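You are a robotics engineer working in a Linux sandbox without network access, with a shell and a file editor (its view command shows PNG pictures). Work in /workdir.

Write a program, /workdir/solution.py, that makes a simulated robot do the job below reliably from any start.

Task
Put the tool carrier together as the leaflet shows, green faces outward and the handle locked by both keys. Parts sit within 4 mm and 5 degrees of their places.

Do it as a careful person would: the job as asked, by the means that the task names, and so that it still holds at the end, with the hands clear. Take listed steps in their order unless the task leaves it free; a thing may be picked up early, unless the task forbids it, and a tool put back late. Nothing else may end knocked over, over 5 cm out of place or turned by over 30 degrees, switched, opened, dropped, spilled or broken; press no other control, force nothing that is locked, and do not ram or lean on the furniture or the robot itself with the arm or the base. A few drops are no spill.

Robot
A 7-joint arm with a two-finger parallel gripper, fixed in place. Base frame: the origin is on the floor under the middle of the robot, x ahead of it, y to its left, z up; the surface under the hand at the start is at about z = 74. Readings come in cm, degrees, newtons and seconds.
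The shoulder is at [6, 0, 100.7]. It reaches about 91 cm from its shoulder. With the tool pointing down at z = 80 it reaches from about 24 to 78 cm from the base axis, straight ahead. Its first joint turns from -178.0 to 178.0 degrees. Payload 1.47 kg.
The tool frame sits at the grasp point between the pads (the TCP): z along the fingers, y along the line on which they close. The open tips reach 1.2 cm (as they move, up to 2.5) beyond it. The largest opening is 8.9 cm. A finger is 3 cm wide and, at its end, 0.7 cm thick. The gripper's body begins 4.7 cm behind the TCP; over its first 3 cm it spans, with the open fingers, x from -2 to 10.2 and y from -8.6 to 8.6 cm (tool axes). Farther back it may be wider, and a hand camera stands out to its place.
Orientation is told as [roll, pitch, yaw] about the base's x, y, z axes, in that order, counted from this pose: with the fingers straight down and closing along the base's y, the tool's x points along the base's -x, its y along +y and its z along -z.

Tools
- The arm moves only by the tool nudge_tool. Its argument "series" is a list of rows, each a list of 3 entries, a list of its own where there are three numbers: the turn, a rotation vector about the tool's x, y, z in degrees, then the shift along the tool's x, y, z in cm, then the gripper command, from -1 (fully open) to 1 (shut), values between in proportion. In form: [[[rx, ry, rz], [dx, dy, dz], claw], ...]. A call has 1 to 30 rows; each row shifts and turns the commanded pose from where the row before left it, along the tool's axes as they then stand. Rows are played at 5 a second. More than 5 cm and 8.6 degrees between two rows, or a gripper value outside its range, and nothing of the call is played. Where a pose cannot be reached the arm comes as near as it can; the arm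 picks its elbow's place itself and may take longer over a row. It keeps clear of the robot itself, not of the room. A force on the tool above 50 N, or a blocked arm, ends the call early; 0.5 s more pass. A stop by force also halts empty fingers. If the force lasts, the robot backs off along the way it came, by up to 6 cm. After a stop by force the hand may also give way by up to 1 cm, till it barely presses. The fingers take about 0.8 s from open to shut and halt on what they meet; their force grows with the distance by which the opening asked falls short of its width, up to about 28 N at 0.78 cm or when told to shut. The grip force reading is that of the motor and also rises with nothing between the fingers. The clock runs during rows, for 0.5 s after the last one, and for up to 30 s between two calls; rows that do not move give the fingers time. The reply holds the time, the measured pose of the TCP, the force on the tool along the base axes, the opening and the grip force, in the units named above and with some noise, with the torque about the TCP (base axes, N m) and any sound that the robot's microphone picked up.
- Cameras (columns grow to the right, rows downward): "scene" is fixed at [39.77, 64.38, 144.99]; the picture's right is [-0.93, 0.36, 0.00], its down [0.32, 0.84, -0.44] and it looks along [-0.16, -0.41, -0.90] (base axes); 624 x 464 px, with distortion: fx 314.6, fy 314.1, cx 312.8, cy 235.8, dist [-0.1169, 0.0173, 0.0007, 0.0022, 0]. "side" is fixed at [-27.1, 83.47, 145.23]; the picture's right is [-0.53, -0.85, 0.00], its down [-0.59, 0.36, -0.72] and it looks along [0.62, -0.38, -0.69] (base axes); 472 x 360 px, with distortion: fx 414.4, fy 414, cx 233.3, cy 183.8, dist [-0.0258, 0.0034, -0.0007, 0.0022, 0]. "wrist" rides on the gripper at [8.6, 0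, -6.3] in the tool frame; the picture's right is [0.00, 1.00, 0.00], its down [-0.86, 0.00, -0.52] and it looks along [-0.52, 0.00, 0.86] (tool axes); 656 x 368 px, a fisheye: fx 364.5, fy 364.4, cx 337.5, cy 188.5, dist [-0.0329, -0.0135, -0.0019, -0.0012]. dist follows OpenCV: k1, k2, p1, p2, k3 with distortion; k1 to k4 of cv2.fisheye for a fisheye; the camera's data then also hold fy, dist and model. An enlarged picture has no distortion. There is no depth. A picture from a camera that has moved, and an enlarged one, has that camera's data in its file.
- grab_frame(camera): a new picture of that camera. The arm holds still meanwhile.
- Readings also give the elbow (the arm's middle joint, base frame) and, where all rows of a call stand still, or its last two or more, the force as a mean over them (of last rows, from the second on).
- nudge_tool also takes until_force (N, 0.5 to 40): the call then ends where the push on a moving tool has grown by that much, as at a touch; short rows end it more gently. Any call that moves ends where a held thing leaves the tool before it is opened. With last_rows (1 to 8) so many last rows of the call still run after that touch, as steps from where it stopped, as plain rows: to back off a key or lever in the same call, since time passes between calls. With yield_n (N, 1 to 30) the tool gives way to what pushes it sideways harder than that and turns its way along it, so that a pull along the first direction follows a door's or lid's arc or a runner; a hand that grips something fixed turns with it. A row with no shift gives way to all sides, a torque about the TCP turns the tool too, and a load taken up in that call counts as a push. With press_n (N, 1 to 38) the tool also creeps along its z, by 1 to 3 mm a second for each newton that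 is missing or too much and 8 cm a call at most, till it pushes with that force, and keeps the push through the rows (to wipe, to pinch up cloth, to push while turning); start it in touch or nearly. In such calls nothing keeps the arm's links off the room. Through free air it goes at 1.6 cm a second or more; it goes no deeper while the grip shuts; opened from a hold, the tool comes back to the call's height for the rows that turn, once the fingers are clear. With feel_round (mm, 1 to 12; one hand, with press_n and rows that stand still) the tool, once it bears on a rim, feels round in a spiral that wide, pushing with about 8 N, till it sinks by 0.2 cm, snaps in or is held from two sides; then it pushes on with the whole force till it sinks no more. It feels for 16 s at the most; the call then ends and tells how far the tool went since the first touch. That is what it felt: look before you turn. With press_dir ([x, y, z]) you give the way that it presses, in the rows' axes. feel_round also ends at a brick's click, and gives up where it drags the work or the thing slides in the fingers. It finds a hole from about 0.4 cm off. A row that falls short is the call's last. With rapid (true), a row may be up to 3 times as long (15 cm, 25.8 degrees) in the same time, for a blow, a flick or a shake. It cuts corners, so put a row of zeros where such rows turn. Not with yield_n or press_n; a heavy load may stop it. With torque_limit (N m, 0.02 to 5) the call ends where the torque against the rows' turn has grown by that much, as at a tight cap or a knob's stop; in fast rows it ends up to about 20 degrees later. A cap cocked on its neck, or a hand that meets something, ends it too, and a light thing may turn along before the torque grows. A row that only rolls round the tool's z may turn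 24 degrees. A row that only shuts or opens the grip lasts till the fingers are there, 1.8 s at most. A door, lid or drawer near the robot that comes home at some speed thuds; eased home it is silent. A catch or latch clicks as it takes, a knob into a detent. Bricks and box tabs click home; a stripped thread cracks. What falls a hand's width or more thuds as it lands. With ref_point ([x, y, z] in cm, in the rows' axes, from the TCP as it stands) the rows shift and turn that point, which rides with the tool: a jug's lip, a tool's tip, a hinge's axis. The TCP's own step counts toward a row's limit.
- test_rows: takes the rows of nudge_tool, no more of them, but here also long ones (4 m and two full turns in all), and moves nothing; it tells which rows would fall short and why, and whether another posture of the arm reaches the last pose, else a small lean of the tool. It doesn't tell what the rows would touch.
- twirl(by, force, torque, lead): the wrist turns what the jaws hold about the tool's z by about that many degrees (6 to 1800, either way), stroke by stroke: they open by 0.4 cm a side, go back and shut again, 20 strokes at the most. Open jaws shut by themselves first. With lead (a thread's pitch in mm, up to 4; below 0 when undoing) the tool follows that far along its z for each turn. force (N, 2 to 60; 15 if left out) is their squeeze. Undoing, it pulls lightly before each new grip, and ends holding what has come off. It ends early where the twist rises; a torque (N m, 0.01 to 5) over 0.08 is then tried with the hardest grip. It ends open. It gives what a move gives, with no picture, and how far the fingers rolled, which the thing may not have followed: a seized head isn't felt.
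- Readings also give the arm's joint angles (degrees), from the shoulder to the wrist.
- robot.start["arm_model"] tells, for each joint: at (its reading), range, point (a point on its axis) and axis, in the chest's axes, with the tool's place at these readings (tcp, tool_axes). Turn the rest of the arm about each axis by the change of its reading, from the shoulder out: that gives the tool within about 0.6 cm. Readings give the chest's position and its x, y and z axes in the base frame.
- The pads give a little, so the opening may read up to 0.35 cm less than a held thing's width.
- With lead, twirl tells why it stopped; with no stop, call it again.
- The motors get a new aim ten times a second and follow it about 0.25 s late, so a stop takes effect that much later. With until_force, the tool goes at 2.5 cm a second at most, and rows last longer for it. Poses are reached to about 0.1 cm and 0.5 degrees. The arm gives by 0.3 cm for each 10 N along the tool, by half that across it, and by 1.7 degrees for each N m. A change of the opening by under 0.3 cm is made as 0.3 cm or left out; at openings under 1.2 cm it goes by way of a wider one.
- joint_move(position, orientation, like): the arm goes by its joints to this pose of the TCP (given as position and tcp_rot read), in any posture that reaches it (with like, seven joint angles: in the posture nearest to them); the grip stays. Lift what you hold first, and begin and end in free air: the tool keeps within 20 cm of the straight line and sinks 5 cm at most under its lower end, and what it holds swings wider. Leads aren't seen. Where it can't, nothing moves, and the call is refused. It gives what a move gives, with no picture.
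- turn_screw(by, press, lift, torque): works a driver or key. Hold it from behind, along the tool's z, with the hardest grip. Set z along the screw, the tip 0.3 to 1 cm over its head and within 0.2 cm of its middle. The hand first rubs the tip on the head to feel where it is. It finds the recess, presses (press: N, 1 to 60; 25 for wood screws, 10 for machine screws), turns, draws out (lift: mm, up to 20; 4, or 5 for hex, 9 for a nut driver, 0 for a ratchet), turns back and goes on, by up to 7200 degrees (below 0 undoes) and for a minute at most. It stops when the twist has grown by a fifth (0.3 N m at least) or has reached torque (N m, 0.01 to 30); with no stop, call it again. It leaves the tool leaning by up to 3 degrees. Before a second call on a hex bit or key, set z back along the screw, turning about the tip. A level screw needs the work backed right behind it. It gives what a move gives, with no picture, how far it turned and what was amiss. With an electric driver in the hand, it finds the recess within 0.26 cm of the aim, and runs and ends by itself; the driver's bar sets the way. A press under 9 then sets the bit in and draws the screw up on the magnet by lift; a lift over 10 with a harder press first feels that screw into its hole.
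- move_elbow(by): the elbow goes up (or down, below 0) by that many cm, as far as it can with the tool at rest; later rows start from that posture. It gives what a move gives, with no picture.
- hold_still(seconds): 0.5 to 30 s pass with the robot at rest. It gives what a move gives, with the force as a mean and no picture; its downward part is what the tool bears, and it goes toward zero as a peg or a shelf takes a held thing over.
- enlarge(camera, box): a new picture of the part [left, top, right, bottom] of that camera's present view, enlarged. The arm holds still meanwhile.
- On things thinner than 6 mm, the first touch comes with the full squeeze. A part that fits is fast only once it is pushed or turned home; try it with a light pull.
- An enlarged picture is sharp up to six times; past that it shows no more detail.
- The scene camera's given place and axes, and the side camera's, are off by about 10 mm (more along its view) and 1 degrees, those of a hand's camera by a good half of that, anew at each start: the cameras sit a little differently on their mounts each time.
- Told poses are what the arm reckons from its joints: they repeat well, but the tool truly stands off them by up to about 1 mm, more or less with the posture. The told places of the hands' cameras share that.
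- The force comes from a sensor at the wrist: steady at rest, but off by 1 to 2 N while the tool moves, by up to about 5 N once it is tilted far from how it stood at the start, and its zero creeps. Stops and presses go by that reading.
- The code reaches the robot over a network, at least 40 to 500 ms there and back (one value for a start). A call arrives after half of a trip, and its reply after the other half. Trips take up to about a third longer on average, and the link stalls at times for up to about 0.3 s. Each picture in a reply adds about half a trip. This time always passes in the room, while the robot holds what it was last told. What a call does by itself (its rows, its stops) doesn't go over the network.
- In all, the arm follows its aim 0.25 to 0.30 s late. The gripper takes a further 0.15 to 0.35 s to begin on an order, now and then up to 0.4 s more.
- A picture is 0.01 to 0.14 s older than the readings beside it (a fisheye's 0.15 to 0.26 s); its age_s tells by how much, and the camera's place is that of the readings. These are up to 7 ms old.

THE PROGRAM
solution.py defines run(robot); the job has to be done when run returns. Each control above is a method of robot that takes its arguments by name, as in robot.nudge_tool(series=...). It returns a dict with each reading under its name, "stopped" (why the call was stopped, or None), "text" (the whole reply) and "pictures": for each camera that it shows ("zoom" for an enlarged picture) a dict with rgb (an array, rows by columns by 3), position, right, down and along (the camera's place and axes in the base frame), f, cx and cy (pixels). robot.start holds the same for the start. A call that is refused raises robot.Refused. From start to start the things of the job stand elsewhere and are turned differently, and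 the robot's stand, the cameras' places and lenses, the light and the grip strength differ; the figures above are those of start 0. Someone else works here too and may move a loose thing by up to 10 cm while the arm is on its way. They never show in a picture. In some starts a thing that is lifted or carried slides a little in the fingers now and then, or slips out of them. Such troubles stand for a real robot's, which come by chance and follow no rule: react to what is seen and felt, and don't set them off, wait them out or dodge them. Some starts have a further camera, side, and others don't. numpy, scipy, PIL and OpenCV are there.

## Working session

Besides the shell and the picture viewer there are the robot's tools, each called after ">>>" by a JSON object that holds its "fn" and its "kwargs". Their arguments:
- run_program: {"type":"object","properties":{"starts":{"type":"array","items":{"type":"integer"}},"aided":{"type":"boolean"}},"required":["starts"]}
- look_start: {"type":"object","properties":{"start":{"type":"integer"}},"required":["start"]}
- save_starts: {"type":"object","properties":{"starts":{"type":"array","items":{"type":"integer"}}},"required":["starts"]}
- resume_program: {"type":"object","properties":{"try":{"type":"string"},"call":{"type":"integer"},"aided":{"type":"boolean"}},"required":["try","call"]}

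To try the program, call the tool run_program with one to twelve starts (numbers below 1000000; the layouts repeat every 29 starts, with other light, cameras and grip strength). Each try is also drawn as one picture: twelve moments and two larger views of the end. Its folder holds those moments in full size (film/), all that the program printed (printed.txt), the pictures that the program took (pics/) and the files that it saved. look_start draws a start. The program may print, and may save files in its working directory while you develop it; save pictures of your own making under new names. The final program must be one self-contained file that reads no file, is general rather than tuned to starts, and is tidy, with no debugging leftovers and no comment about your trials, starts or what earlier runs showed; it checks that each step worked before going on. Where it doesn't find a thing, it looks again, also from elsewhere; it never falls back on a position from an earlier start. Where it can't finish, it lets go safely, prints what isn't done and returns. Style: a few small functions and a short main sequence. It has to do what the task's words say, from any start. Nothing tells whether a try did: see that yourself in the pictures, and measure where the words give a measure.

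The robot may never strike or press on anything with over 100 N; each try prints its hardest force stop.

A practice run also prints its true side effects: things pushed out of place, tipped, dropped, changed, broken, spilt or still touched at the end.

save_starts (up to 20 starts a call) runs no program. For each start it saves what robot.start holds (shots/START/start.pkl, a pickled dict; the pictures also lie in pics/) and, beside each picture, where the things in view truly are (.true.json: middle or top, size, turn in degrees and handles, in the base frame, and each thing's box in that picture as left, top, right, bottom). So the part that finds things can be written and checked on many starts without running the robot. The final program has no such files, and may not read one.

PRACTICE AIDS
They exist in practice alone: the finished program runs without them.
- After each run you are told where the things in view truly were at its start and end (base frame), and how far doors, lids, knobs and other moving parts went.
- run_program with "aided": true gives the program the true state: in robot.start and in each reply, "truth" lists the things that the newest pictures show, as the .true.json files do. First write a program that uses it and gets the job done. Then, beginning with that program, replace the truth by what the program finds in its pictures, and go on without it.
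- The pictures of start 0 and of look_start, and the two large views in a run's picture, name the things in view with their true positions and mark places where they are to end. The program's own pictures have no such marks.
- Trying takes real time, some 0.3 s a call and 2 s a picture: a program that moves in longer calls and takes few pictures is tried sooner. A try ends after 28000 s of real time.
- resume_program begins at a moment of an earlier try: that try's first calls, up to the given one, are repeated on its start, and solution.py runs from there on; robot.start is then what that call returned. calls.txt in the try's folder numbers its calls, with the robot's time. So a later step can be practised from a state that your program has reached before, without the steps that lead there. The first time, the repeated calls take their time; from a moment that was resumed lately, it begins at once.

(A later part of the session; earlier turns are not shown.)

```bash
cd /workdir; cat src/50_plan.py
```

```text
# ---------------------------------------------------------------- planning

ROOM = 0.3

# The leaflet's steps: the part, and its place in the carrier's frame.
STEPS = ([("end", shift(9.3 * s) @ turn(z=90 * s)) for s in (-1, 1)]
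         + [("slat", shift(0, y, 1.2)) for y in (0, -3.0, 3.0)]
         + [("side", shift(0, -5.235)), ("side", shift(0, 5.235) @ REVERSED)]
         + [("divider", shift(x, 0, 2.6) @ turn(z=90)) for x in (-3.4, 3.4)]
         + [("bit holder", shift(0, 0, 5.2)), ("handle bar", shift(0, 0, 11.7))]
         + [("key", shift(x, 0, 10.65) @ turn(z=90)) for x in (-10.46, 10.46)])

# Per shape: its thickness, the height of the finger tips on it, and the offsets and pitches to choose from.
GRIPS = {END: (1.4, 11.0, [0], [0, 10, 20, 30, 40, -10, -20]),
         SLAT: (3.0, 0.3, [-4.65], [-11]),
         SIDE: (1.2, 3.15, [0, 1, -1, 5.5, -5.5], [0, 10, 20, 30, -10]),
         DIVIDER: (0.8, 1.65, [-2.0, -2.4, 2.0, 2.4], [25, 30, 35, -25, -30]),
         HOLDER: (2.4, 0.25, [-0.8, -0.5, -1.2], [10, 5, 15, 20]),
         BAR: (1.8, 0.25, [-2.7], [40, 45, 30, 20, 10, 0]),
         KEY: (0.8, 4.5, [0], [0, 8, -8])}
# For a part that lies anyhow: the axis to grip across, the axis to choose a spot along, and these spots.
HOLDS = {END: [(1, 0, [0])], KEY: [(0, 2, [4.4]), (1, 2, [4.4]), (2, 0, [0])],
         **{shape: [(1, 0, spots), (2, 0, spots)] for shape, spots in (
             (SLAT, [0, 3, -3, 5, -5]), (SIDE, [0, 2, -2, 5, -5]), (DIVIDER, [2.9, -2.9]), (HOLDER, [0, 1.2, -1.2]),
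             (BAR, [0, 3, -3, 6, -6]))}}
# How much higher a standing part may be gripped where something lies next to it.
RAISED = {SIDE: [0, 1.4], DIVIDER: [0, 0.9]}
PRONG = 0.93
# How far the bar is from its place when it sets out, and when it balances in the first end.
SLIDE, BALANCE = 23.6, 9.3

# A way to take a part: the tool's pose in the part's frame, how the fingers come down, and how the place is turned.
Grip = namedtuple("Grip", "cost pose thickness opening lean flip")


def standing_grips(shape, tips):
    """Rows of a cost, a tool pose in the part's frame and the thickness between the fingers."""
    width, low, offsets, pitches = GRIPS[shape]
    for rise, offset, pitch, flip in product(RAISED.get(shape, [0]), offsets, pitches, (SAME, REVERSED)):
        height = (tips or low + rise) + 1.55 * abs(np.sin(np.radians(pitch)))
        yield (3 * rise + 0.02 * abs(offset - offsets[0]) + (0.03 if shape is BAR else 0.004) * abs(pitch - pitches[0]),
               shift(z=height) @ flip @ DOWN @ shift(offset) @ turn(y=pitch) @ shift(z=-tip_depth(width)), width)


def prong_grips():
    """A flat end is too wide for the jaws; it is taken by a prong, with one finger in the notch beside that."""
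    for x, face, pitch, flip in product((-6.335, 6.335), (SAME, REVERSED), (20, 12), (SAME, REVERSED)):
        corner = face @ shift(x, -0.1, 6.6) @ turn(x=-90) @ turn(z=-90) @ turn(y=pitch)
        yield 0, corner @ shift(-1.55) @ flip @ DOWN @ shift(z=-tip_depth(PRONG)), PRONG


@lru_cache(None)
def any_grips(shape):
    """The same for a part that lies anyhow."""
    rows = list(prong_grips()) if shape is END else []
    for (across, long, spots), sign in product(HOLDS[shape], (1, -1)):
        frame, (x, y) = np.eye(4), np.eye(3)[[long, across]]
        frame[:3, :3] = np.c_[x, sign * y, np.cross(x, sign * y)]
        points = apply(inv(frame), shape.edges[:, 0])
        pitches = (0, 15, -15, 30, -30, 38, -38, 45, -45, 52, -52)
        for spot, rise, pitch, flip in product(spots, (0, 0.25, 0.5), pitches, (SAME, REVERSED)):
            heights, corner = points[abs(points[:, 0] - spot) < 3, 2], 1.55 * np.sin(np.radians(pitch))
            low = heights.min() + rise + (GRIPS[shape][1] if frame[2, 2] else 0.17)
            if heights.max() - low > (0.6 if pitch else 0.35):
                tips = shift(spot - corner, 0, low + abs(corner)) @ turn(y=pitch) @ flip @ DOWN
                along, _, depth = apply(inv(tips), points).T
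                between = points[(abs(along) < 1.55) & (depth < 0), 1]
                width = np.ptp(between)
                rows.append((0.15 * abs(abs(spot) - spots[0]) + 3 * rise,
                             frame @ shift(y=between.min() + width / 2) @ tips @ shift(z=-tip_depth(width)), width))
    return rows


def lean_of(pose, grip):
    return np.degrees(np.arccos(np.clip(-pose[2, :3] @ grip[:3, 2], -1, 1)))


def lands(shape, grip, place):
    """Whether a part held like this can be put down as at place: with the fingers beside it and the hand above it."""
    return lean_of(place, grip) < (80 if shape is END else 55) and abs(place[2, :3] @ grip[:3, 1]) < 0.2


def grips(shape, pose, place, tips=None):
    """The grips by which a part can go from lying as at pose to lying as at place."""
    if upright(pose) and upright(place):
        return list(standing_grips(shape, tips))
    rows = []
    for cost, grip, width in any_grips(shape):
        leans, askew = np.array([lean_of(pose, grip), lean_of(place, grip)]), abs(pose[2, :3] @ grip[:3, 1])
        if leans[0] < 55 and askew < 0.65 and lands(shape, grip, place):
            rows.append((cost + 0.4 * ((leans / 45) ** 2).sum() + 2 * askew, grip, width))
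    return rows


def by_tail(grip):
    """The bar's second grip: farther back, where it stays outside of the end, and deeper."""
    return shift(9.2 * np.sign(grip[0, 3]), 0, -0.35 - 1.55 * abs(grip[2, 0])) @ grip


def clearance(solid, pose, points):
    near = points[abs(points - apply(pose, solid.middle)).max(1) < solid.size.max() / 2 + 6]
    return solid.distances(apply(inv(pose), near)).min(initial=5.0)


def hand_room(tool, width, points):
    """How far the hand and the wrist stay from the points, and the camera from the table."""
    wrist = norm(points - wrist_joint(tool), axis=1).min(initial=11.0) - 6
    camera = (tool @ CAMERA)[2, 3] - TABLE - 3
    return min(wrist, camera, clearance(gripper(round(width, 1)), tool, points))


def strain(tool, width, points, wanted):
    """0 for a tool pose with all the room it wants; 10 or more for one that will not do."""
    spare, (roll, sideways, outward) = spare_reach(tool), polar(tool)[3:]
    if spare < 0.4 or abs(roll) > 166 or np.hypot(sideways, outward) > 60 and abs(outward) > 35:
        return 20.0
    room, lowest = hand_room(tool, width, points), apply(tool, gripper(round(width, 1)).corners)[:, 2].min()
    return 10.0 * (room < 0.08 or lowest < TABLE + 0.08) + max(0, 1 - room / wanted) + 0.3 * max(0, 1 - spare / 4)


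def leaned(tool, angle):
    return shift(z=0.03 * abs(angle)) @ tool @ shift(z=1) @ turn(x=angle) @ shift(z=-1)


def ways_to_take(part, place, points, tips=None):
    """The grips for a move, each with the cost of getting it, the cheapest first."""
    ways = []
    for cost, grip, width in grips(part.shape, part.pose, place, tips):
        leans = (0, 4, -4, 8, -8) if spare_reach(part.pose @ grip) < 1 else (0,)
        openings = [min(width + extra, FULL_OPEN) for extra in ((0.57,) if width == PRONG else (2.0, 0.9))]
        taking = min((strain(leaned(part.pose @ grip, lean), opening, points, 2.0) + 0.1 * (openings[0] - opening)
                      + 0.05 * abs(lean), opening, lean) for opening in openings for lean in leans)
        cost += 3 * sum(np.dot(gap(part.pose @ grip, tool), [1, 0.05]) < 1.2 for tool in part.failed_grips)
        ways.append(Grip(cost + taking[0], grip, width, *taking[1:], SAME))
    return sorted(ways, key=lambda way: way.cost)


def best_grip(part, place, points, ways=None):
    """The grip that suits both ends of a move best."""
    best = Grip(np.inf, *[None] * 5)
    for way in ways_to_take(part, place, points) if ways is None else ways:
        tools = [way.pose]
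        if part.shape is BAR and place[2, 3] > TABLE + 5 and upright(place):
            tools = [shift(SLIDE * np.sign(way.pose[0, 3])) @ way.pose, by_tail(way.pose)]
        for flip in (SAME, REVERSED) if upright(place) and part.shape not in LOPSIDED else (SAME,):
            if way.cost < best.cost:
                cost = way.cost + sum(strain(place @ flip @ tool, way.thickness + 0.5, points, 0.7) for tool in tools)
                best = min(best, way._replace(cost=cost, flip=flip), key=lambda option: option.cost)
    return best


def within_reach(tool):
    """The pose, drawn towards the shoulder as far as the arm needs it."""
    inward = shift(*0.5 * unit((SHOULDER - tool[:3, 3]) * [1, 1, 0]))
    while spare_reach(tool) < 0.4 and polar(tool)[1] > 45:
        tool = inward @ tool
    return tool


def route(start, goal, width, points, held=None):
    """Legs that go up, round and down, as low as is safe."""
    options = []
    for rise in range(0, 30, 3):
        height = max(start[2, 3], goal[2, 3]) + rise
        a, b = (within_reach(shift(z=height - T[2, 3]) @ T) for T in (start, goal))
        legs = [line(start, a), sweep(a, b), line(b, goal)]
        room = min(hand_room(tool, width, points) for tool in legs[1])
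        if held:
            hanging = inv(start) @ shift(z=-2) @ held.pose
            room = min([room] + [clearance(held.shape, tool @ hanging, points) for tool in legs[1]])
        options.append((min(room, 1.5) - 0.01 * rise, legs))
        if room > 1.5:
            break
    return max(options, key=lambda option: option[0])[1]


def distance_map(points):
    """How far each cell of the table lies from the nearest point."""
    cells = np.rint((points[:, :2] - GRID[0, 0]) / CELL).astype(int)
    free = np.ones(GRID.shape[:2], bool)
    free[tuple(cells[((cells >= 0) & (cells < free.shape)).all(1)].T)] = False
    return ndimage.distance_transform_edt(free) * CELL


def table_spots(length, width):
    """Poses all over the table in front of the arm, and the cells that a rectangle covers at each."""
    poses = np.array([around(bearing, radius, TABLE) @ turn(z=yaw) for radius in np.arange(32, 64, 1.5)
                      for bearing in np.arange(-50, 95, 85 / radius) for yaw in range(0, 180, 10)])
    area = np.array(list(product(np.linspace(-0.5, 0.5, 13) * length, np.linspace(-0.5, 0.5, 8) * width, [0], [1])))
    cells = np.rint(((poses[:, :2] @ area.T).transpose(0, 2, 1) - GRID[0, 0]) / CELL).astype(np.int16)
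    return poses, (cells[..., 0], cells[..., 1])


def spread_out(poses, cost, count):
    """The numbers of the cheapest poses that are not much alike."""
    cost, chosen = cost.copy(), []
    for _ in range(count):
        k = cost.argmin()
        chosen.append(k)
        turned = np.degrees(np.arccos(np.clip(abs(poses[:, :2, 0] @ poses[k, :2, 0]), 0, 1)))
        cost[norm(poses[:, :2, 3] - poses[k, :2, 3], axis=1) + turned / 5 < 5.5] = np.inf
    return chosen


def clouds(parts, *more):
    return np.vstack([part.cloud() for part in parts] + list(more))


def end_order(site, parts, clutter):
    """The cost of the best way to stand the ends up at the site, which end goes first, and the site turned to suit."""
    options = []
    for ends, flip in product(permutations([p for p in parts if p.shape is END]), (SAME, REVERSED)):
        rest = [p for p in parts if p.shape is not END]
        first, second = (end.at(site @ flip @ place) for end, (_, place) in zip(ends, STEPS))
        cost = 10 * (clearance(END, first.pose, ends[1].cloud()) < 1)
        cost += best_grip(ends[0], first.pose, clouds(rest + [ends[1]], clutter)).cost
        cost += best_grip(ends[1], second.pose, clouds(rest + [first], clutter)).cost
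        options.append((cost, ends[0], site @ flip))
    return min(options, key=lambda option: option[0])


def later_cost(site, parts, clutter):
    """How awkward the remaining parts are to fetch once the ends stand at the site."""
    ends = [Part("end", END, site @ place) for _, place in STEPS[:2]]
    cost = 0
    for part in parts:
        places = [place for name, place in STEPS if name == part.name]
        if places and part.shape is not END and upright(part.pose):
            others = [p for p in parts if p is not part and p.shape is not END and ORDER[p.name] >= ORDER[part.name]]
            cost += min(best_grip(part, site @ place, clouds(ends + others, clutter)).cost for place in places[:1])
    return cost


ORDER = {name: k for k, (name, _) in enumerate(STEPS + [("stand", None)])}


def in_the_way(site, parts):
    """The parts that lie where the carrier is to stand; upright ends are the carrier's own beginning."""
    return [p for p in parts if p.shape is not STAND and not (p.shape is END and upright(p.pose))
            and (abs(apply(inv(site), p.cloud())[:, :2]) < [12.2, 7.6]).all(1).any()]


def choose_site(parts, clutter, bare):
    """Where to build: on bare table, with room round it and for the bar, and few parts to clear away."""
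    poses, cells = table_spots(22.8, 13.6)
    fixed = distance_map(clouds([p for p in parts if p.shape not in (END, SLAT, HOLDER)]))[cells].min(1)
    edge = bare[cells].min(1)
    cost = 100.0 * (np.minimum(fixed, edge) < 1.2) + 2 * ramp(fixed, 6, 1) + 1.5 * ramp(edge, 5, 1)
    for part in parts:
        if part.shape in (SLAT, HOLDER):
            apart = distance_map(part.cloud())[cells].min(1)
            cost += np.where(apart < 1.2, 2.0, ramp(apart, 4, 1))
    outward = poses[:, :2, 3] - SHOULDER[:2]
    cost += 0.03 * abs(norm(outward, axis=1) - 48) + 4 * ramp(abs((unit(outward) * poses[:, :2, 0]).sum(1)), 0.4, 1)
    options = []
    for k in spread_out(poses, cost, 8):
        if not options or cost[k] + 5 < min(option[0] for option in options):
            left = [p for p in parts if p not in in_the_way(poses[k], parts)]
            options.append((cost[k] + later_cost(poses[k], left, clutter), poses[k], left))
            note("site", cost[k], options[-1][0], poses[k][:2, 3], heading(poses[k][:, 0]), len(parts) - len(left))
    ranked = [(total, *end_order(site, left, clutter)) for total, site, left in sorted(options, key=lambda o: o[0])[:3]]
    note("ends", [(round(r[0], 1), round(r[1], 1)) for r in ranked])
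    return min(ranked, key=lambda r: r[0] + r[1])[2:]


def next_rests(part):
    """Rows of a cost and a way to put a part down: upright, else on end, from where it can be stood up, else flat."""
    flat = [(7, T) for T in LYING[2:]]
    if part.shape is KEY:
        return flat + [(9, ON_END[0]), (9, ON_END[1])]
    if upright(part.pose) or part.shape is END:
        return [(0, SAME)] + flat * (not upright(part.pose))
    level = abs(part.pose[2, :3]).max() > 0.999
    return [(0, SAME)] + [(3, T) for T in ON_END if level] + flat + [(7, LYING[1])]


def choose_parking(part, site, others, clutter, bare, held=None):
    """A row of cost, place and grip: a free spot at which the hand can put a part down and take it again for its next move."""
    carrier = apply(site, np.array(list(product(range(-12, 13), range(-7, 8), range(0, 16, 3))), float))
    free, points = np.minimum(distance_map(clouds(others, carrier)), bare - 1), clouds(others, clutter, carrier)
    best = np.inf, None, None
    for extra, rotation in next_rests(part):
        rest = resting(part.shape, rotation)
        ways = [held._replace(cost=0)] if held else ways_to_take(part, rest, clouds(others, clutter))
        ways = [way for way in ways if way.cost < 10 and lands(part.shape, way.pose, rest)]
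        if not ways or extra + ways[0].cost > best[0]:
            continue
        size = np.ptp(apply(rest, part.shape.corners), axis=0)
        poses, cells = table_spots(*size[:2])
        cost = extra + 10 * ramp(free[cells].min(1), 5 + size[2] / 3, 0) + 0.04 * norm(poses[:, :3, 3] - part.middle(), axis=1)
        onward = SAME if upright(rest) or upward(rest)[0] or part.shape in (KEY, END) else ON_END[0]
        for k, flip in product(spread_out(poses, cost, 30 if part.shape is END else 12), (SAME, REVERSED)[:2 - (upright(rest) and part.shape not in LOPSIDED)]):
            place = poses[k] @ flip @ rest
            grip = best_grip(part, place, points, ways)
            if grip.cost < 10 and cost[k] + grip.cost < best[0]:
                again = ways_to_take(part.at(place), onward, points)[0].cost
                best = min(best, (cost[k] + grip.cost + again, place @ grip.flip, grip), key=lambda row: row[0])
    note("parking", part.name, best[0])
    return best


def lying_on(part, parts):
    """The parts that rest on this one."""
    def depth(other, rise):
        raised = shift(z=rise) @ part.pose
        return min(clearance(part.shape, raised, other.cloud()), clearance(other.shape, other.pose, part.at(raised).cloud()))

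    return [p for p in parts if p is not part and depth(p, 0.6) < min(depth(p, 0) - 0.2, -0.15)]


def blocking(part, movable, fixed):
    """The movable parts that keep the hand from the best grip that the fixed points allow."""
    ways = [way for _, rest in next_rests(part) for way in ways_to_take(part, rest, fixed) if way.cost < 10]
    options = [[p for p in movable if p is not part and hand_room(part.pose @ way.pose, way.opening, p.cloud()) < 0.1]
               for way in sorted(ways, key=lambda way: way.cost)[:20]]
    return min(options, key=len, default=[])


def push_paths(part):
    """Rows of a cost, the pose of the shut fingers behind a part, and the way that they push it."""
    for angle, yaw, lean in product(range(0, 360, 15), range(0, 360, 90), (0, 30)):
        frame = shift(*part.middle()[:2], TABLE) @ turn(z=angle)
        depth, width = (0.75, 1.55) if yaw % 180 else (1.55, 0.75)
        ahead = apply(inv(frame), part.cloud())
        ahead = ahead[abs(ahead[:, 1]) < width]
        rear = ahead[:, 0].min()
        top = ahead[ahead[:, 0] < rear + 0.8, 2].max()
        outward = turn(z=heading(part.middle() - SHOULDER))
        tool = outward @ turn(y=-lean) @ inv(outward) @ turn(z=angle + yaw) @ DOWN @ shift(z=-tip_depth(0))
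        sink = apply(tool, gripper(0).pieces[0])[:, 2].min()
        for height in {0.2, max(0.2, top - 0.55)} if top > 0.6 else ():
            yield lean / 15 + 0.2 * height, shift(*apply(frame, np.array([rear - depth - 1.0, 0, height - sink]))) @ tool, frame[:3, 0]


def choose_push(part, movable, fixed, bare):
    """The pose from which the shut fingers push a part, and the shift that takes it from its neighbours and into reach."""
    points, cloud = clouds(movable, fixed), part.cloud()
    free = np.minimum(distance_map(points), 4) - 4 * ramp(abs(norm(GRID - SHOULDER[:2], axis=2) - 50), 12, 40)
    options = []

    def runs_into(things, move):
        return clearance(part.shape, shift(*move) @ part.pose, things) < min(0, clearance(part.shape, part.pose, things)) - 0.25

    for cost, tool, way in push_paths(part):
        worst = strain(tool, 0, np.vstack([points, cloud]), 1.0)
        for length in range(1, 10):
            worst = max(worst, strain(shift(*(length + 1) * way) @ tool, 0, points, 1.0), 3.0 * runs_into(points, length * way))
            if worst >= 10 or runs_into(fixed, length * way):
                break
            cells = voxels(cloud + length * way)[:2]
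            gain = free[cells].mean() + min(bare[cells].min(), 2)
            options.append((cost + worst + 0.1 * length - 3 * gain, tool, (length + 1) * way))
    return min(options, key=lambda option: option[0], default=[None] * 3)[1:]
```

```bash
cd /workdir; sed -n 1,360p src/60_work.py
```

```text
# ---------------------------------------------------------------- handling

TOUR = ([(bearing, 69, 0, 31) for bearing in range(90, -60, -20)] + [(b, 46, -90, 14) for b in (-35, 0, 35, 70)]
        + [(b, 50, 90, 14) for b in (75, 45, 15, -15)])
PADS = np.array([0, 0, 1.5])
AS_TAKEN = np.array([0.08, 0.05, 0.03, 0.1, 0.25, 0.1])
IN_SLOT = np.array([0.1, 0.1, 0.03, 1.0, 0.3, 0.5])
PLAY = {END: [0.3, 0.3, 0.01, 0.2, 0.02, 2], SLAT: [0.2, 0.2, 0.01, 0.05, 0.02, 1], SIDE: [0.2, 0.2, 0.02, 0.4, 0.05, 1],
        DIVIDER: [0.1, 0.1, 0.02, 0.4, 0.1, 1], HOLDER: [0.1, 0.2, 0.02, 0.2, 0.1, 1], BAR: [0.3, 0.1, 0.05, 0.4, 0.1, 0.5],
        KEY: [0.1, 0.1, 0.05, 1, 1, 2]}
AS_ONE = np.array([0.3, 0.3, 0.02, 0.03, 0.03, 0.6])


class Bench:
    """The arm, and what is known of the things on the table."""

    def __init__(self, robot):
        self.arm = Arm(robot)
        self.mount = np.eye(4)
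        self.parts, self.built, self.lost = [], [], []
        self.clutter, self.bare, self.site = np.zeros((0, 3)), None, shift(z=TABLE)
        self.backdrop = Backdrop((), np.zeros(GRID.shape[:2], bool))
        self.held = self.grip = self.as_taken = self.in_hand = self.taken_from = None

    def loose(self, name=None):
        return [p for p in self.parts if p not in self.built and name in (None, p.name)]

    def movable(self):
        return [p for p in self.loose() if p.shape is not STAND]

    def fixed(self):
        return clouds([p for p in self.parts if p not in self.movable()], self.clutter)

    def others(self, part):
        return [p for p in self.parts if p is not part]

    def points(self, without=None):
        return clouds([p for p in self.parts + self.lost if p not in (self.held, without)], self.clutter)

    def lose(self, part, why):
        """The trouble of a part that has to be sought anew."""
        if part not in self.built:
            self.parts.remove(part)
            self.lost.append(part)
        return Trouble(f"the {part.name} {why}")

    def moved(self, stopped=None):
        """Lets the held part follow the hand; a slip or a stop is a trouble."""
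        part = self.held
        if part and self.arm.opening < 0.8 * self.grip.thickness - 0.45:
            self.held, part.pose = None, self.arm.pose @ self.in_hand
            part.pose[2, 3] += TABLE - part.cloud()[:, 2].min()
            raise self.lose(part, "slipped out of the fingers")
        if part:
            part.pose = self.arm.pose @ self.in_hand
        if stopped:
            raise Trouble(stopped)

    def travel(self, goal, width=None):
        legs = route(self.arm.pose, goal, self.arm.opening, self.points(), self.held)
        poses = [pose for leg in legs for pose in leg + [leg[-1]] * 2]
        self.moved(self.arm.play(poses, width, rest=0))
        if gap(self.arm.pose, goal)[0] > 2:
            raise Trouble("the arm did not get there")

    def view(self, width=380):
        view = View(self.arm.picture(width), self.arm.opening, self.mount)
        keep_view(self, view)  # dev
        return view

    def view_of(self, spot, roll, pitch, height):
        self.travel(within_reach(aimed(spot, roll, pitch, height)))
        self.arm.raise_elbow()
        return self.view(460)


def check_carrier(bench, views):
    """Drops from the built parts those that are no longer in their place, and all that came after them."""
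    if bench.built:
        near = facing_views(bench.built[0], views)
        refit(bench.built, carrier_frame(bench), AS_ONE, [2.4, 2.4, 0, 0, 0, 8], near, bench.parts)
        settle([([p], p.pose, PLAY[p.shape]) for p in bench.built], near, bench.parts)
        note("carrier", [round(edge_share(p, near, bench.parts), 2) for p in bench.built])
        for step, part in enumerate(bench.built):
            if (part.shape is not SLAT or len(bench.built) < 7) and edge_share(part, near, bench.parts) < 0.4:
                del bench.built[step:]


def close_views(bench, attempt):
    """Views from all round of the spots where parts were lost."""
    spots = []
    for part in reversed(bench.lost):
        if part.shape in missing(bench.parts) and all(norm(part.middle() - spot) > 14 for spot in spots):
            spots.append(np.r_[part.middle()[:2], TABLE + 1])
    return tuple(bench.view_of(spot, roll + 13 * attempt % 30, pitch, 30) for spot in spots[:2]
                 for roll, pitch in ((-130, 10), (-70, 15), (-15, 30), (-15, -5), (40, 15), (100, 10)))


def seek(bench, views, new, attempt):
    """After a trouble: checks the parts that newly seem to stand on the table, and looks closely for those still missing."""
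    for part in new:
        bench.parts.remove(part)
        if not in_backdrop(part, views, bench.backdrop):
            bench.parts.append(turned_right(part, views, bench.parts, bench.backdrop))
    close = close_views(bench, attempt)
    keep_close(bench, close)  # dev
    find_fallen(views + close, bench.parts, bench.lost, bench.backdrop)


def take_stock(bench, attempt):
    """Tours the table with the wrist camera and finds the kit; each attempt has other viewpoints."""
    bench.moved(bench.arm.go(within_reach(shift(z=113 - bench.arm.pose[2, 3]) @ bench.arm.pose)))
    bench.arm.jaws(FULL_OPEN)
    views = tuple(bench.view_of(around(bearing - 7 * attempt % 11, radius, TABLE)[:3, 3], roll, pitch, 47)
                  for bearing, radius, roll, pitch in TOUR)
    keep_tour(bench, views)  # dev
    bench.mount, spots = mount_from_spots(views)
    for view in views:
        view.set_mount(bench.mount)
    check_carrier(bench, views)
    for part in [p for p in bench.loose() if not confirmed(p, views, bench.parts, 0.4 if p.in_stand() else 0.6)]:
        bench.lose(part, "is gone")
    known = list(bench.parts)
    find_standing(views, bench.parts)
    if attempt:
        seek(bench, views, [p for p in bench.parts if p not in known], attempt)
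    for part in (p for p in bench.parts if p not in known):
        part.failed_grips = [tool for p in bench.lost if p.shape is part.shape for tool in p.failed_grips]
    bench.lost = [p for p in bench.lost if p.shape in missing(bench.parts)]
    bench.mount = mount_from_edges(views, bench.parts, bench.mount)
    bench.clutter, bench.bare = surroundings(views, bench.parts, spots)
    bench.backdrop = Backdrop(bench.backdrop.views or views * (not missing(bench.parts)), bench.backdrop.bare | (bench.bare > 0))
    note_stock(bench)  # dev
    if bench.built:
        inspect(bench)
    elif attempt == 0 and missing(bench.parts):
        raise Trouble("not all parts were found")


def check_there(bench, part, views):
    note("  there", part.name, edge_share(part, views, bench.parts))
    snapshot(bench, "sight")
    if edge_share(part, views, bench.parts) < 0.45:
        raise bench.lose(part, "is not where it was")


def sight(bench, part):
    """Measures a part from where the hand is."""
    views = [bench.view()]
    before = part.pose  # dev
    if part.in_stand():
        stand = [p for p in bench.loose() if p.shape is STAND or p.in_stand()]
        settle([(stand, part.pose, AS_ONE), ([part], part.pose, IN_SLOT)], views, bench.parts)
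    else:
        settle([([part], shift(*part.middle()), ON_TABLE)], views, bench.parts)
    note("  sight", part.name, untwist(inv(before) @ part.pose))
    check_there(bench, part, views)


def grasp(bench, part, grip):
    """Closes the fingers, which turn and centre the part between them."""
    arm = bench.arm
    arm.jaws(0)
    note("  grip", arm.opening, grip.thickness, arm.force)
    if abs(arm.opening - grip.thickness + 0.1) > 0.28 + 0.07 * grip.thickness:
        arm.jaws(grip.opening)
        part.failed_grips.append(arm.pose)
        raise bench.lose(part, "is not in the fingers")
    off = untwist(inv(arm.pose) @ part.pose @ grip.pose) * [1, 0, 1, 0, 1, 0]
    bench.held, bench.grip, bench.taken_from = part, grip, part.pose
    bench.in_hand = bench.as_taken = twist(off) @ inv(grip.pose)


def backed_off(tool, part, distance):
    """The tool pose this far from a part: along the height of an upright one, else along the fingers."""
    return shift(*distance * part.pose[:3, 2]) @ tool if upright(part.pose) else tool @ shift(z=-distance)


def take(bench, part, grip):
    """Comes down on a part, looking at it twice on the way, and grips it."""
    arm, tool = bench.arm, leaned(part.pose @ grip.pose, grip.lean)
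    depth = 3.5
    if upright(part.pose):
        depth = part.cloud()[:, 2].max() - (tool @ shift(z=tip_depth(grip.opening)))[2, 3] + 1.55 * abs(tool[2, 0])
    bench.travel(within_reach(backed_off(tool, part, depth + 5)), grip.opening)
    sight(bench, part)
    tool = leaned(part.pose @ grip.pose, grip.lean)
    bench.moved(arm.go(backed_off(tool, part, depth + 0.5), 1.5))
    check_there(bench, part, [bench.view()])
    if arm.go(tool, 0.5, until_force=6) and gap(arm.pose, tool)[0] > 0.3:
        part.failed_grips.append(tool)
        raise bench.lose(part, "is in the way of the fingers")
    grasp(bench, part, grip)


def pick(bench, part, grip):
    """Takes a part and lifts it clear."""
    note("pick", part.name, grip.cost, grip.pose[:3, 3], part.pose[2, :3], grip.opening, grip.lean, polar(part.pose @ grip.pose))
    take(bench, part, grip)
    way = part.pose[:3, 2] if upright(part.pose) else np.array([0, 0, 1])
    bench.moved(bench.arm.go(within_reach(shift(*2.5 * way) @ bench.arm.pose), 0.7))


def measure(bench, margin=15):
    """Measures how the held part sits in the fingers, and where the carrier stands as seen from here.

    A slat or the bar shows too few edges to follow a slide in the fingers; these level out as they land.
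    """
    part, views = bench.held, [bench.view()]
    part.pose = bench.arm.pose @ bench.as_taken
    before, ref = bench.as_taken, bench.built[0].pose if bench.built else np.eye(4)  # dev
    pads = shift(*apply(bench.arm.pose, PADS)) @ turn(z=heading(bench.arm.pose[:, 1]) - 90)
    slack = AS_TAKEN * [1, 1, 1, 1, 1 if upright(bench.taken_from) else 8, 1]
    if part.shape in (SLAT, BAR):
        settle([([part], pads, slack)], views, bench.parts)
    else:
        slide = 1.5 if part.shape in LOPSIDED else 0.6
        refit([part], pads, slack, [0.5 * (part.shape is not KEY), 0, slide, 0, 8, 0], views, bench.parts, 0.2 - slide, margin)
    if bench.built:
        refit(bench.built, carrier_frame(bench), AS_ONE, [3.0 if part.shape is BAR else 0.8, 0.8, 0, 0, 0, 2.5], views, bench.parts)
    bench.in_hand = inv(bench.arm.pose) @ part.pose
    note("  measure", likeness(part, views, bench.parts), untwist(inv(pads) @ part.pose @ inv(bench.arm.pose @ before) @ pads), "carrier", untwist(inv(bench.site) @ bench.built[0].pose @ inv(ref) @ bench.site) if bench.built else "")
    snapshot(bench, "measure")


def bring(bench, pose, step=3.5, **guard):
    """Moves the held part to a pose."""
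    bench.moved(bench.arm.go(pose @ inv(bench.in_hand), step, **guard))


def wriggle(bench, pose, sway):
    """Sways the held part from side to side while easing it down."""
    moves = [pose[:3, :3] @ [sway * np.sin(6 * np.pi * t), sway * np.sin(4 * np.pi * t), -0.35 * t]
             for t in np.arange(1, 25) / 24]
    bench.arm.play([shift(*move) @ bench.arm.pose for move in moves], until_force=9)
    bench.moved()
    note("  wriggle", untwist(inv(pose) @ bench.held.pose), bench.arm.force)


def lower(bench, pose, step=0.15, sways=(0.12, 0.22)):
    """Lowers the held part to a pose, wriggling it where it catches; gives the height by which it falls short."""
    for sway in (*sways, None):
        bench.arm.go(pose @ inv(bench.in_hand), step, until_force=3)
        bench.moved()
        short = bench.held.pose[2, 3] - pose[2, 3]
        note("  lower", untwist(inv(pose) @ bench.held.pose), bench.arm.force)
        if short < 0.3 or sway is None:
            return short
        wriggle(bench, pose, sway)


def let_go(bench, rise):
    arm, part = bench.arm, bench.held
    if upward(part.pose)[0]:
        # A part that stands on end topples at the least jerk.
        for width in arm.opening + np.array([-0.17, 0.17, 0.55]):
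            arm.jaws(width)
    arm.jaws(min(bench.grip.opening, bench.grip.thickness + (0.6 if upright(bench.taken_from) else 1.2)))
    bench.held = None
    bench.moved(arm.go(backed_off(arm.pose, part, 2), 0.7, rest=0))
    bench.moved(arm.go(within_reach(backed_off(arm.pose, part, rise)), 1.5))


def set_down(bench, place):
    """Puts the held part down on the table, or in the stand."""
    slot = 1.5 * bench.held.at(place).in_stand()
    bench.travel(shift(z=4.5) @ place @ inv(bench.in_hand))
    measure(bench)
    bring(bench, shift(z=1.5 + slot) @ place, 0.5, until_force=8)
    bring(bench, shift(z=0.8 + slot) @ place)
    if lower(bench, shift(z=-0.1) @ place, sways=(0.12, 0.22) if slot else ()) > 1.2:
        raise Trouble(f"the {bench.held.name} did not come down")
    bench.held.pose = place
    let_go(bench, 3)


def withdraw(bench):
    """Draws the held part out of the carrier, or the empty hand away. A bar that is half in is left balanced."""
    arm, part = bench.arm, bench.held
    if part and part.shape is BAR and upright(bench.taken_from) and abs(part.pose[2, 3] - seat(bench, len(bench.built))[2, 3]) < 1:
        back = np.sign(bench.grip.pose[0, 3]) * part.pose[:3, 0]
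        short = (part.middle() - carrier_frame(bench)[:3, 3]) @ back
        half_in = abs(bench.grip.pose[0, 3]) > BALANCE
        if short < SLIDE + 1:
            bench.moved(arm.go(shift(*((BALANCE if half_in else SLIDE + 1) - short) * back) @ arm.pose, 0.5))
        if half_in:
            let_go(bench, 1)
    bench.moved(arm.go(within_reach(shift(z=4.5) @ arm.pose), 0.5))


def parking(bench, part, held=None):
    """A place for a part and the grip to take it there; None for both if the hand has no room."""
    return choose_parking(part, carrier_frame(bench), bench.others(bench.held or part), bench.clutter, bench.bare, held)[1:]


def spare_place(bench):
    """Where the held part can wait: a key in the stand, anything else on the table."""
    part = bench.held.at(bench.taken_from)
    if part.shape is KEY and upright(part.pose):
        holes = [p.pose @ flip for p in stand_contents(bench.parts) if p.shape is KEY for flip in (SAME, REVERSED)]
        return min(holes, key=lambda hole: gap(hole, part.pose) @ np.array([1, 0.02]))
    place = parking(bench, part, bench.grip)[0]
    return part.pose if place is None else place


def free_hand(bench):
    """Puts a held part aside, or else down where it is, and takes the hand away."""
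    with suppress(Trouble):
        withdraw(bench)
        if bench.held:
            set_down(bench, spare_place(bench))
    with suppress(Trouble):
        if bench.held:
            bench.arm.go(shift(z=TABLE - bench.held.cloud()[:, 2].min() - 1) @ bench.arm.pose, 0.4, until_force=3)
            let_go(bench, 5)


def push(bench, part):
    """Pushes a part that cannot be gripped aside with the shut fingers."""
    arm = bench.arm
    tool, way = choose_push(part, [p for p in bench.movable() if p is not part], bench.fixed(), bench.bare)
    if tool is None:
        raise Trouble(f"the {part.name} cannot be got at")
    note("push", part.name, tool[:3, 3], way, polar(tool))
    above = shift(z=part.cloud()[:, 2].max() - tool[2, 3] + 6)
    bench.travel(within_reach(above @ tool), 0)
    if not arm.go(tool, 0.4, until_force=4):
        arm.go(shift(*way) @ tool, 0.3, until_force=6)
    note("  pushed", arm.pose[:3, 3], arm.force)
    part.pose = shift(*(arm.pose - tool)[:2, 3]) @ part.pose
    arm.go(shift(*-0.7 * unit(way)) @ arm.pose, rest=0)
    arm.go(within_reach(above @ arm.pose), 1)
    raise bench.lose(part, "had to be pushed free")


def tidy(bench, part, waiting=()):
    """One move towards having a part stand free: it is parked, or else what hems it in is, or else it is dragged."""
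    hemming = lying_on(part, bench.movable())
    if not hemming:
        place, grip = parking(bench, part)
        if grip:
            pick(bench, part, grip)
            return set_down(bench, place)
        hemming = blocking(part, bench.movable(), bench.fixed())
    note("hemmed", part.name, [p.name for p in hemming])
    for other in hemming:
        if other not in waiting:
            return tidy(bench, other, (*waiting, part))
    push(bench, part)


def fetch(bench, parts, place, tips=None):
    """Lifts the handiest of these parts so that it can go to the place, after turning and freeing it if need be."""
    parts = in_the_way(carrier_frame(bench), parts) or parts
    for _ in range(10):
        options = []
        for part in parts:
            if (upright(part.pose) or part.shape is KEY) and not lying_on(part, bench.movable()):
                ways = [way for way in ways_to_take(part, place, bench.points(part), tips) if way.cost < 10]
                options.append((best_grip(part, place, bench.points(part), ways), part))
```

```bash
cd /workdir; sed -n 360,700p src/60_work.py
```

```text
                options.append((best_grip(part, place, bench.points(part), ways), part))
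        grip, part = min(options, key=lambda option: option[0].cost, default=(None, None))
        if grip and grip.cost < (np.inf if upright(part.pose) else 10):
            pick(bench, part, grip)
            return part
        tidy(bench, min(parts, key=lambda p: len(lying_on(p, bench.movable())) - abs(upward(p.pose)[0]) / 2))
    raise Trouble(f"the {parts[0].name} cannot be got at")


def survey(bench, angles=((-35, 10), (35, 28))):
    """Measures each part of the carrier from these rolls and pitches of the hand; gives the views."""
    spot = carrier_frame(bench)[:3, 3] + [0, 0, 5]
    views = [bench.view_of(spot, roll, pitch, 31) for roll, pitch in angles]
    before = [p.pose for p in bench.built]  # dev
    refit(bench.built, carrier_frame(bench), AS_ONE, [2.4, 1.6, 0, 0, 0, 6], views, bench.parts)
    settle([([p], p.pose, PLAY[p.shape]) for p in bench.built], views, bench.parts)
    note_inspect(bench, views, before)  # dev
    snapshot(bench, "inspect")
    return views


def sits_right(bench, views):
    """Whether the views show the latest part down in its seat."""
    part = bench.built[-1]
    if part.shape is not END:
        refit([part], shift(*part.middle()) @ turn(z=heading(part.pose[:, 0])), np.array(PLAY[part.shape]),
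              [0, 0.8, 0.8, 0, 4, 0], views, bench.parts, drift=0.6)
    return likeness(part, views, bench.parts) > 0.4 and seated(bench, len(bench.built) - 1)


def inspect(bench):
    """Checks the latest part; if that seems amiss, it looks again from elsewhere."""
    latest, expected = bench.built[-1], inv(bench.built[0].pose) @ bench.built[-1].pose
    views = survey(bench)
    if not sits_right(bench, views):
        latest.pose = bench.built[0].pose @ expected
        if not sits_right(bench, views + survey(bench, ((-75, 20), (0, 15), (75, 20)))):
            bench.built.pop()
            raise Trouble(f"the {latest.name} does not sit in its place")


# ---------------------------------------------------------------- the steps

def spanning(a, b, height):
    """The level frame midway between two points whose x axis runs from the first to the second."""
    return shift(*(a + b)[:2] / 2, height) @ turn(z=heading(b - a))


def carrier_frame(bench):
    if len(bench.built) < 2:
        return bench.built[0].pose @ inv(STEPS[0][1]) if bench.built else bench.site
    first, second = bench.built[:2]
    return spanning(first.point(), second.point(), first.pose[2, 3])


def seat(bench, step):
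    """Where a step's part belongs, going by the parts that are to hold it."""
    (name, place), built = STEPS[step], bench.built
    x, y, z = place[:3, 3]
    height = carrier_frame(bench)[2, 3] + z if built else TABLE
    if name == "side":
        return spanning(built[0].point(-y, 0, 3.2), built[1].point(y, 0, 3.2), height) @ (SAME if y < 0 else REVERSED)
    if name == "divider":
        return spanning(built[5].point(x, 0, 6.4), built[6].point(-x, 0, 6.4), height)
    if name == "bit holder":
        return spanning(built[7].point(z=3.5), built[8].point(z=3.5), height)
    if name == "handle bar":
        return spanning(built[0].point(z=12.8), built[1].point(z=12.8), height)
    if name == "key":
        bar, end = built[10], built[int(x > 0)]
        slot = bar.point(x * np.sign(bar.pose[:3, 0] @ carrier_frame(bench)[:3, 0]), 0, 2.2)
        return shift(*(slot + end.point(0, -1.16, 13.9))[:2] / 2, height) @ turn(z=heading(bar.pose[:, 0]) + 90)
    return carrier_frame(bench) @ place


def seated(bench, step):
    """Whether a step's part is down in its seat; ends and slats may still need a shift sideways."""
    part = bench.built[step]
    off = untwist(inv(seat(bench, step)) @ part.pose)[:3]
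    tilt = np.degrees(np.arccos(min(1, part.pose[2, 2])))
    return abs(off[2]) < 0.3 and norm(off[:2]) < (1.0 if part.shape in (END, SLAT) else 0.35) and tilt < 4.5


def clear_site(bench, name):
    """Moves aside the parts that lie where the carrier is to stand, but for one of this name."""
    for _ in range(10):
        parts = in_the_way(carrier_frame(bench), bench.loose())
        wanted = [p for p in parts if p.name == name][:1]
        if len(parts) == len(wanted):
            return
        tidy(bench, next(p for p in parts if p not in wanted))


def stand_end(bench, step):
    """Stands an end at the site, the second one a little wide to let the slats in."""
    ends = bench.loose("end")
    for end in ends * 4:
        if not upright(end.pose):
            tidy(bench, end)
    if step == 0:
        first, bench.site = choose_site(bench.parts, bench.clutter, bench.bare)
        ends = [first]
    clear_site(bench, "end")
    place = seat(bench, step) @ shift(y=-ROOM * step)
    part = fetch(bench, ends, place)
    set_down(bench, place)
    bench.built.append(part)


def push_slat(bench, side):
    """Pushes an outer slat in, with the shut fingers, where it leaves a side no room."""
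    arm = bench.arm
    for limit in (4.56, 4.64):
        frame = carrier_frame(bench)
        edge = np.max(side * apply(inv(frame), clouds(bench.built[2:5]))[:, 1])
        note("push_slat", edge)
        if edge < limit:
            return
        inward = shift(*-1.62 * side * frame[:3, 1])
        options = [frame @ shift(0, 6.6 * side, 2.1 + tip_depth(0)) @ flip @ DOWN @ shift(x)
                   for flip in (SAME, REVERSED) for x in (0, -1, -2, -3)]
        tool = min(options, key=lambda T: strain(T, 0, bench.points(), 1.0) + strain(inward @ T, 0, clouds(bench.built[:2]), 1.0))
        bench.travel(shift(z=8) @ tool, 0)
        bench.moved(arm.go(tool, 0.5, until_force=5))
        arm.go(inward @ tool, 0.15, until_force=5)
        bench.moved(arm.play(line(arm.pose, tool, 0.7) + line(tool, shift(z=8) @ tool)))
        survey(bench)


def true_end(bench, room, tolerance):
    """Shifts the second end until it stands square with the first and at the right distance."""
    arm, (first, second) = bench.arm, bench.built[:2]
    for _ in range(4):
        place = first.pose @ inv(STEPS[0][1]) @ STEPS[1][1] @ shift(y=-room)
        off = untwist(inv(place) @ second.pose)
        note("true_end", off)
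        if abs(off[0]) < 1.5 * tolerance and abs(off[1]) + 0.08 * abs(off[5]) < tolerance:
            return
        grip = best_grip(second, place, bench.points(second))
        bench.travel(shift(z=5) @ second.pose @ grip.pose, grip.opening)
        bench.moved(arm.go(shift(z=1) @ second.pose @ grip.pose, 1.5))
        bench.moved(arm.go(second.pose @ grip.pose, 0.5))
        grasp(bench, second, grip)
        bench.held = None
        arm.go(shift(z=0.15) @ place @ inv(bench.in_hand), 0.1)
        arm.go(shift(z=-0.05) @ place @ inv(bench.in_hand), 0.15, until_force=3)
        bench.held, second.pose = second, place
        let_go(bench, 3)
        for slat in bench.built[2:]:
            slat.pose = shift(*-(inv(carrier_frame(bench)) @ slat.pose)[0, 3] * carrier_frame(bench)[:3, 0]) @ slat.pose
        survey(bench)
    raise Trouble("the ends do not stand square")


# Per part, above its seat: the heights of two looks, the last just clear of its guides, and the height where they have it.
STAGES = {SLAT: (16.0, 2.2, 1.3), SIDE: (9.0, 3.5, 2.1), DIVIDER: (6.0, 4.15, 3.0), HOLDER: (3.0, 1.4, 0.5), KEY: (6.5, 3.4, 2.6)}


def insert(bench, step, flip, aside, above, margin):
    """Brings the held part down towards its seat, looking twice on the way; tells whether its guides have it."""
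    high, low, guided = STAGES[bench.held.shape]
    past_end = shift(*0.3 * (bench.held.shape is KEY) * unit(STEPS[step][1][0, 3] * carrier_frame(bench)[:3, 0]))
    bench.travel(shift(z=high) @ aside @ seat(bench, step) @ flip @ inv(bench.in_hand))
    measure(bench, margin)
    place = past_end @ aside @ seat(bench, step) @ flip
    bring(bench, shift(z=high - 0.5) @ place)
    if lower(bench, shift(z=low + 0.8) @ place, 0.5, sways=()) > 0.8:
        return False
    measure(bench, margin)
    place = aside @ seat(bench, step) @ flip
    bring(bench, shift(z=low + 0.4) @ place)
    bring(bench, shift(z=low) @ place)
    sways = () if bench.held.shape is SLAT else (0.12, 0.22, 0.35)
    return lower(bench, shift(z=above or -0.06) @ place, 0.15 if low > 2 else 0.08, sways) < guided


def press_home(bench, part):
    """Presses on the top of a part that was let go above its seat."""
    arm = bench.arm
    tool = part.pose @ ways_to_take(part, part.pose, bench.points(part), part.shape.size[2] - 0.1)[0].pose
    bench.travel(shift(z=4.5) @ tool, 0)
    arm.go(tool, 0.3, until_force=8)
    bench.moved(arm.go(shift(z=4.5) @ tool, 1.0))


def drop_in(bench, step):
    """Lowers a slat, side, divider, bit holder or key into its seat; an outer slat comes down wide and is moved in."""
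    name, place = STEPS[step]
    outward = np.sign(place[1, 3]) * (name == "slat") * carrier_frame(bench)[:3, 1]
    tips, above = (0.75, 0.8) if outward.any() else (None, 0.0)
    part = fetch(bench, bench.loose(name), shift(z=above) @ seat(bench, step), tips)
    flip = bench.grip.flip
    for margin in (15, 2):
        if insert(bench, step, flip, shift(*0.45 * outward), above, margin):
            break
        withdraw(bench)
    else:
        raise Trouble(f"the {name} did not go in")
    if outward.any():
        bring(bench, shift(z=bench.held.pose[2, 3] - seat(bench, step)[2, 3]) @ seat(bench, step) @ flip, 0.1)
    short = part.pose[2, 3] - seat(bench, step)[2, 3]
    part.pose = seat(bench, step) @ flip
    bench.built.append(part)
    let_go(bench, 3)
    if short > 0.25 and name != "slat":
        press_home(bench, part)


# Offsets of the bar's tip, sideways and upwards, that are tried in turn where it catches.
TIP_OFFSETS = ((0, 0), (0, 0.15), (0, -0.15), (0, 0.3), (0, -0.3))
# How far the bar is from its place when it enters the first hole, and the second.
MOUTHS = 22.0, 3.4


def slide_bar(bench, back, length, aside, gently):
    """Shifts the held bar aside and slides it on by this length; tells whether something holds it back."""
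    arm, before = bench.arm, bench.arm.force
    aim = shift(*aside - back * (aside @ back + 0.12 * np.sign(length))) @ arm.aim
    goal = shift(*-back * (length + (aim - arm.pose)[:3, 3] @ back)) @ aim
    stopped = arm.play([aim] + line(aim, goal, 0.1 if gently else 0.3), rest=3, until_force=2.2 if gently else 5)
    bench.moved()
    note("  slide", length, aside, "force", (arm.force - before) @ back, arm.force - before, bench.arm.reply["torque"], bool(stopped))
    return bool(stopped) or (arm.force - before) @ back > 1.2


def wobble_bar(bench, back, length):
    """Eases the held bar on by this length while its tip wanders round in the mouth of a hole."""
    pivot = shift(*bench.held.middle() + 6 * back) @ turn(z=heading(back))
    moves = [twist([-length * t, 0, 0, 0, 0.9 * np.sin(6 * np.pi * t), 0.9 * np.sin(8 * np.pi * t)]) for t in np.arange(1, 28) / 27]
    stopped = bench.arm.play([pivot @ move @ inv(pivot) @ bench.arm.pose for move in moves], rest=3, until_force=7)
    bench.moved()
    note("  wobble", length, bench.arm.force, bool(stopped))


def line_up(bench, home, short, offset, push):
    """Points the held bar along its way, about the first hole once it is in that; gives the shift that is left over."""
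    bar, tail, (y, z) = bench.held, np.sign(bench.grip.pose[0, 3]), offset
    if short > MOUTHS[0] - 0.45:
        spot = np.array([-12 * tail, 0, 1.1])
        goal = apply(home, spot + [tail * short, y, z])
    else:
        spot = np.array([tail * (BALANCE - short), 0, 1.1])
        goal = bar.point(*spot) + np.clip(0.04 * push, -0.2, 0.2)
        home = home @ turn(0, 6 * z * tail, -6 * y * tail)
    if short > MOUTHS[1] and max(norm(goal - bar.point(*spot)) / 0.15, gap(home, bar.pose)[1] / 0.45) > 1:
        bring(bench, shift(*goal - apply(home, spot)) @ home, 0.4, rest=3)
    return np.clip(goal - bar.point(*spot), -0.15, 0.15)


def feed_bar(bench, mouth, stops):
    """Slides the held bar from stop to stop; where it catches at the mouth of a hole, it is drawn back and tried aside."""
    arm, bar, tail = bench.arm, bench.held, np.sign(bench.grip.pose[0, 3])
    caught, catches, free = False, 0, arm.force
    for _ in range(24):
        measure(bench)
        home = seat(bench, len(bench.built))
        home = home @ (SAME if home[:3, 0] @ bar.pose[:3, 0] > 0 else REVERSED)
        back, short = tail * home[:3, 0], tail * (inv(home) @ bar.pose)[0, 3]
        if abs(short - stops[-1]) < 0.12:
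            bar.pose = home @ shift(tail * short, 0, -0.04)
            return
        if caught and -0.45 < short - mouth < 1.25:
            catches += 1
            if catches == 2 * len(TIP_OFFSETS):
                break
            if catches % 2:
                wobble_bar(bench, back, short - mouth + 1)
                continue
            slide_bar(bench, back, short - mouth - 1.3, np.zeros(3), False)
            short = mouth + 1.3
        stop = next((stop for stop in stops if stop < short - 0.3), stops[-1])
        note("  bar", short, stop, caught, catches, arm.force - free)
        aside = line_up(bench, home, short, TIP_OFFSETS[catches // 2], arm.force - free)
        free = arm.force if short > MOUTHS[0] else free
        caught = slide_bar(bench, back, tail * (inv(home) @ bar.pose)[0, 3] - stop, aside, short > mouth > stop)
    raise Trouble("the handle bar catches in a hole")


def tail_grip(bench, bar):
    """The best grip on the end of the bar that sticks out of the carrier."""
    out = (bar.middle() - carrier_frame(bench)[:3, 3]) @ bar.pose[:3, 0]
    options = [Grip(cost + sum(strain(bar.pose @ shift(x) @ by_tail(grip), 3.8, bench.points(bar), 0.7) for x in (0, -out)),
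                    by_tail(grip), width, 3.8, 0, SAME) for cost, grip, width in standing_grips(BAR, None) if grip[0, 3] * out > 0]
    return min(options, key=lambda option: option.cost)


def thread_bar(bench, step):
    """Feeds the bar into the first end until it balances there, then takes it by its tail and feeds it home."""
    bar = bench.loose("handle bar")[0]
    if abs(bar.middle()[2] - seat(bench, step)[2, 3] - 1.1) > 0.8 or not upright(bar.pose):
        fetch(bench, [bar], seat(bench, step))
        start = seat(bench, step) @ bench.grip.flip @ shift(np.sign(bench.grip.pose[0, 3]) * SLIDE)
        bench.travel(start @ inv(bench.in_hand))
        feed_bar(bench, MOUTHS[0], (21.3, 15.0, BALANCE))
        let_go(bench, 2)
    take(bench, bar, tail_grip(bench, bar))
    feed_bar(bench, MOUTHS[1], (4.7, 2.7, 1.3, 0.0))
    bench.built.append(bar)
    let_go(bench, 3)


def do_step(bench, step):
    """Does one step of the leaflet and checks it."""
    name = STEPS[step][0]
    if len(bench.loose(name)) < 1 + (step == 0):
        raise Trouble(f"the {name} was not found")
    if step > 1:
        clear_site(bench, name)
    if step == 2:
        true_end(bench, ROOM, 0.2)
    if step == 5:
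        true_end(bench, 0.0, 0.13)
    if name == "side":
        push_slat(bench, np.sign(STEPS[step][1][1, 3]))
    {"end": stand_end, "handle bar": thread_bar}.get(name, drop_in)(bench, step)
    inspect(bench)


PATIENCE = 20


def assemble(bench):
    """Goes through the leaflet; after a trouble it frees the hand, takes stock anew and carries on."""
    for attempt in range(PATIENCE):
        try:
            take_stock(bench, attempt)
            while len(bench.built) < len(STEPS):
                save(bench)  # dev
                do_step(bench, len(bench.built))
            return
        except Trouble as trouble:
            print(f"Step {len(bench.built) + 1}: {trouble}.")
            troubled(bench, trouble)  # dev
            free_hand(bench)


def run(robot):
    bench = Bench(robot)
    assemble(bench)
    left = [name for name, _ in STEPS[len(bench.built):]]
    print("Not done: " + ", ".join(left) if left else "The tool carrier is together and its handle is locked.")
```

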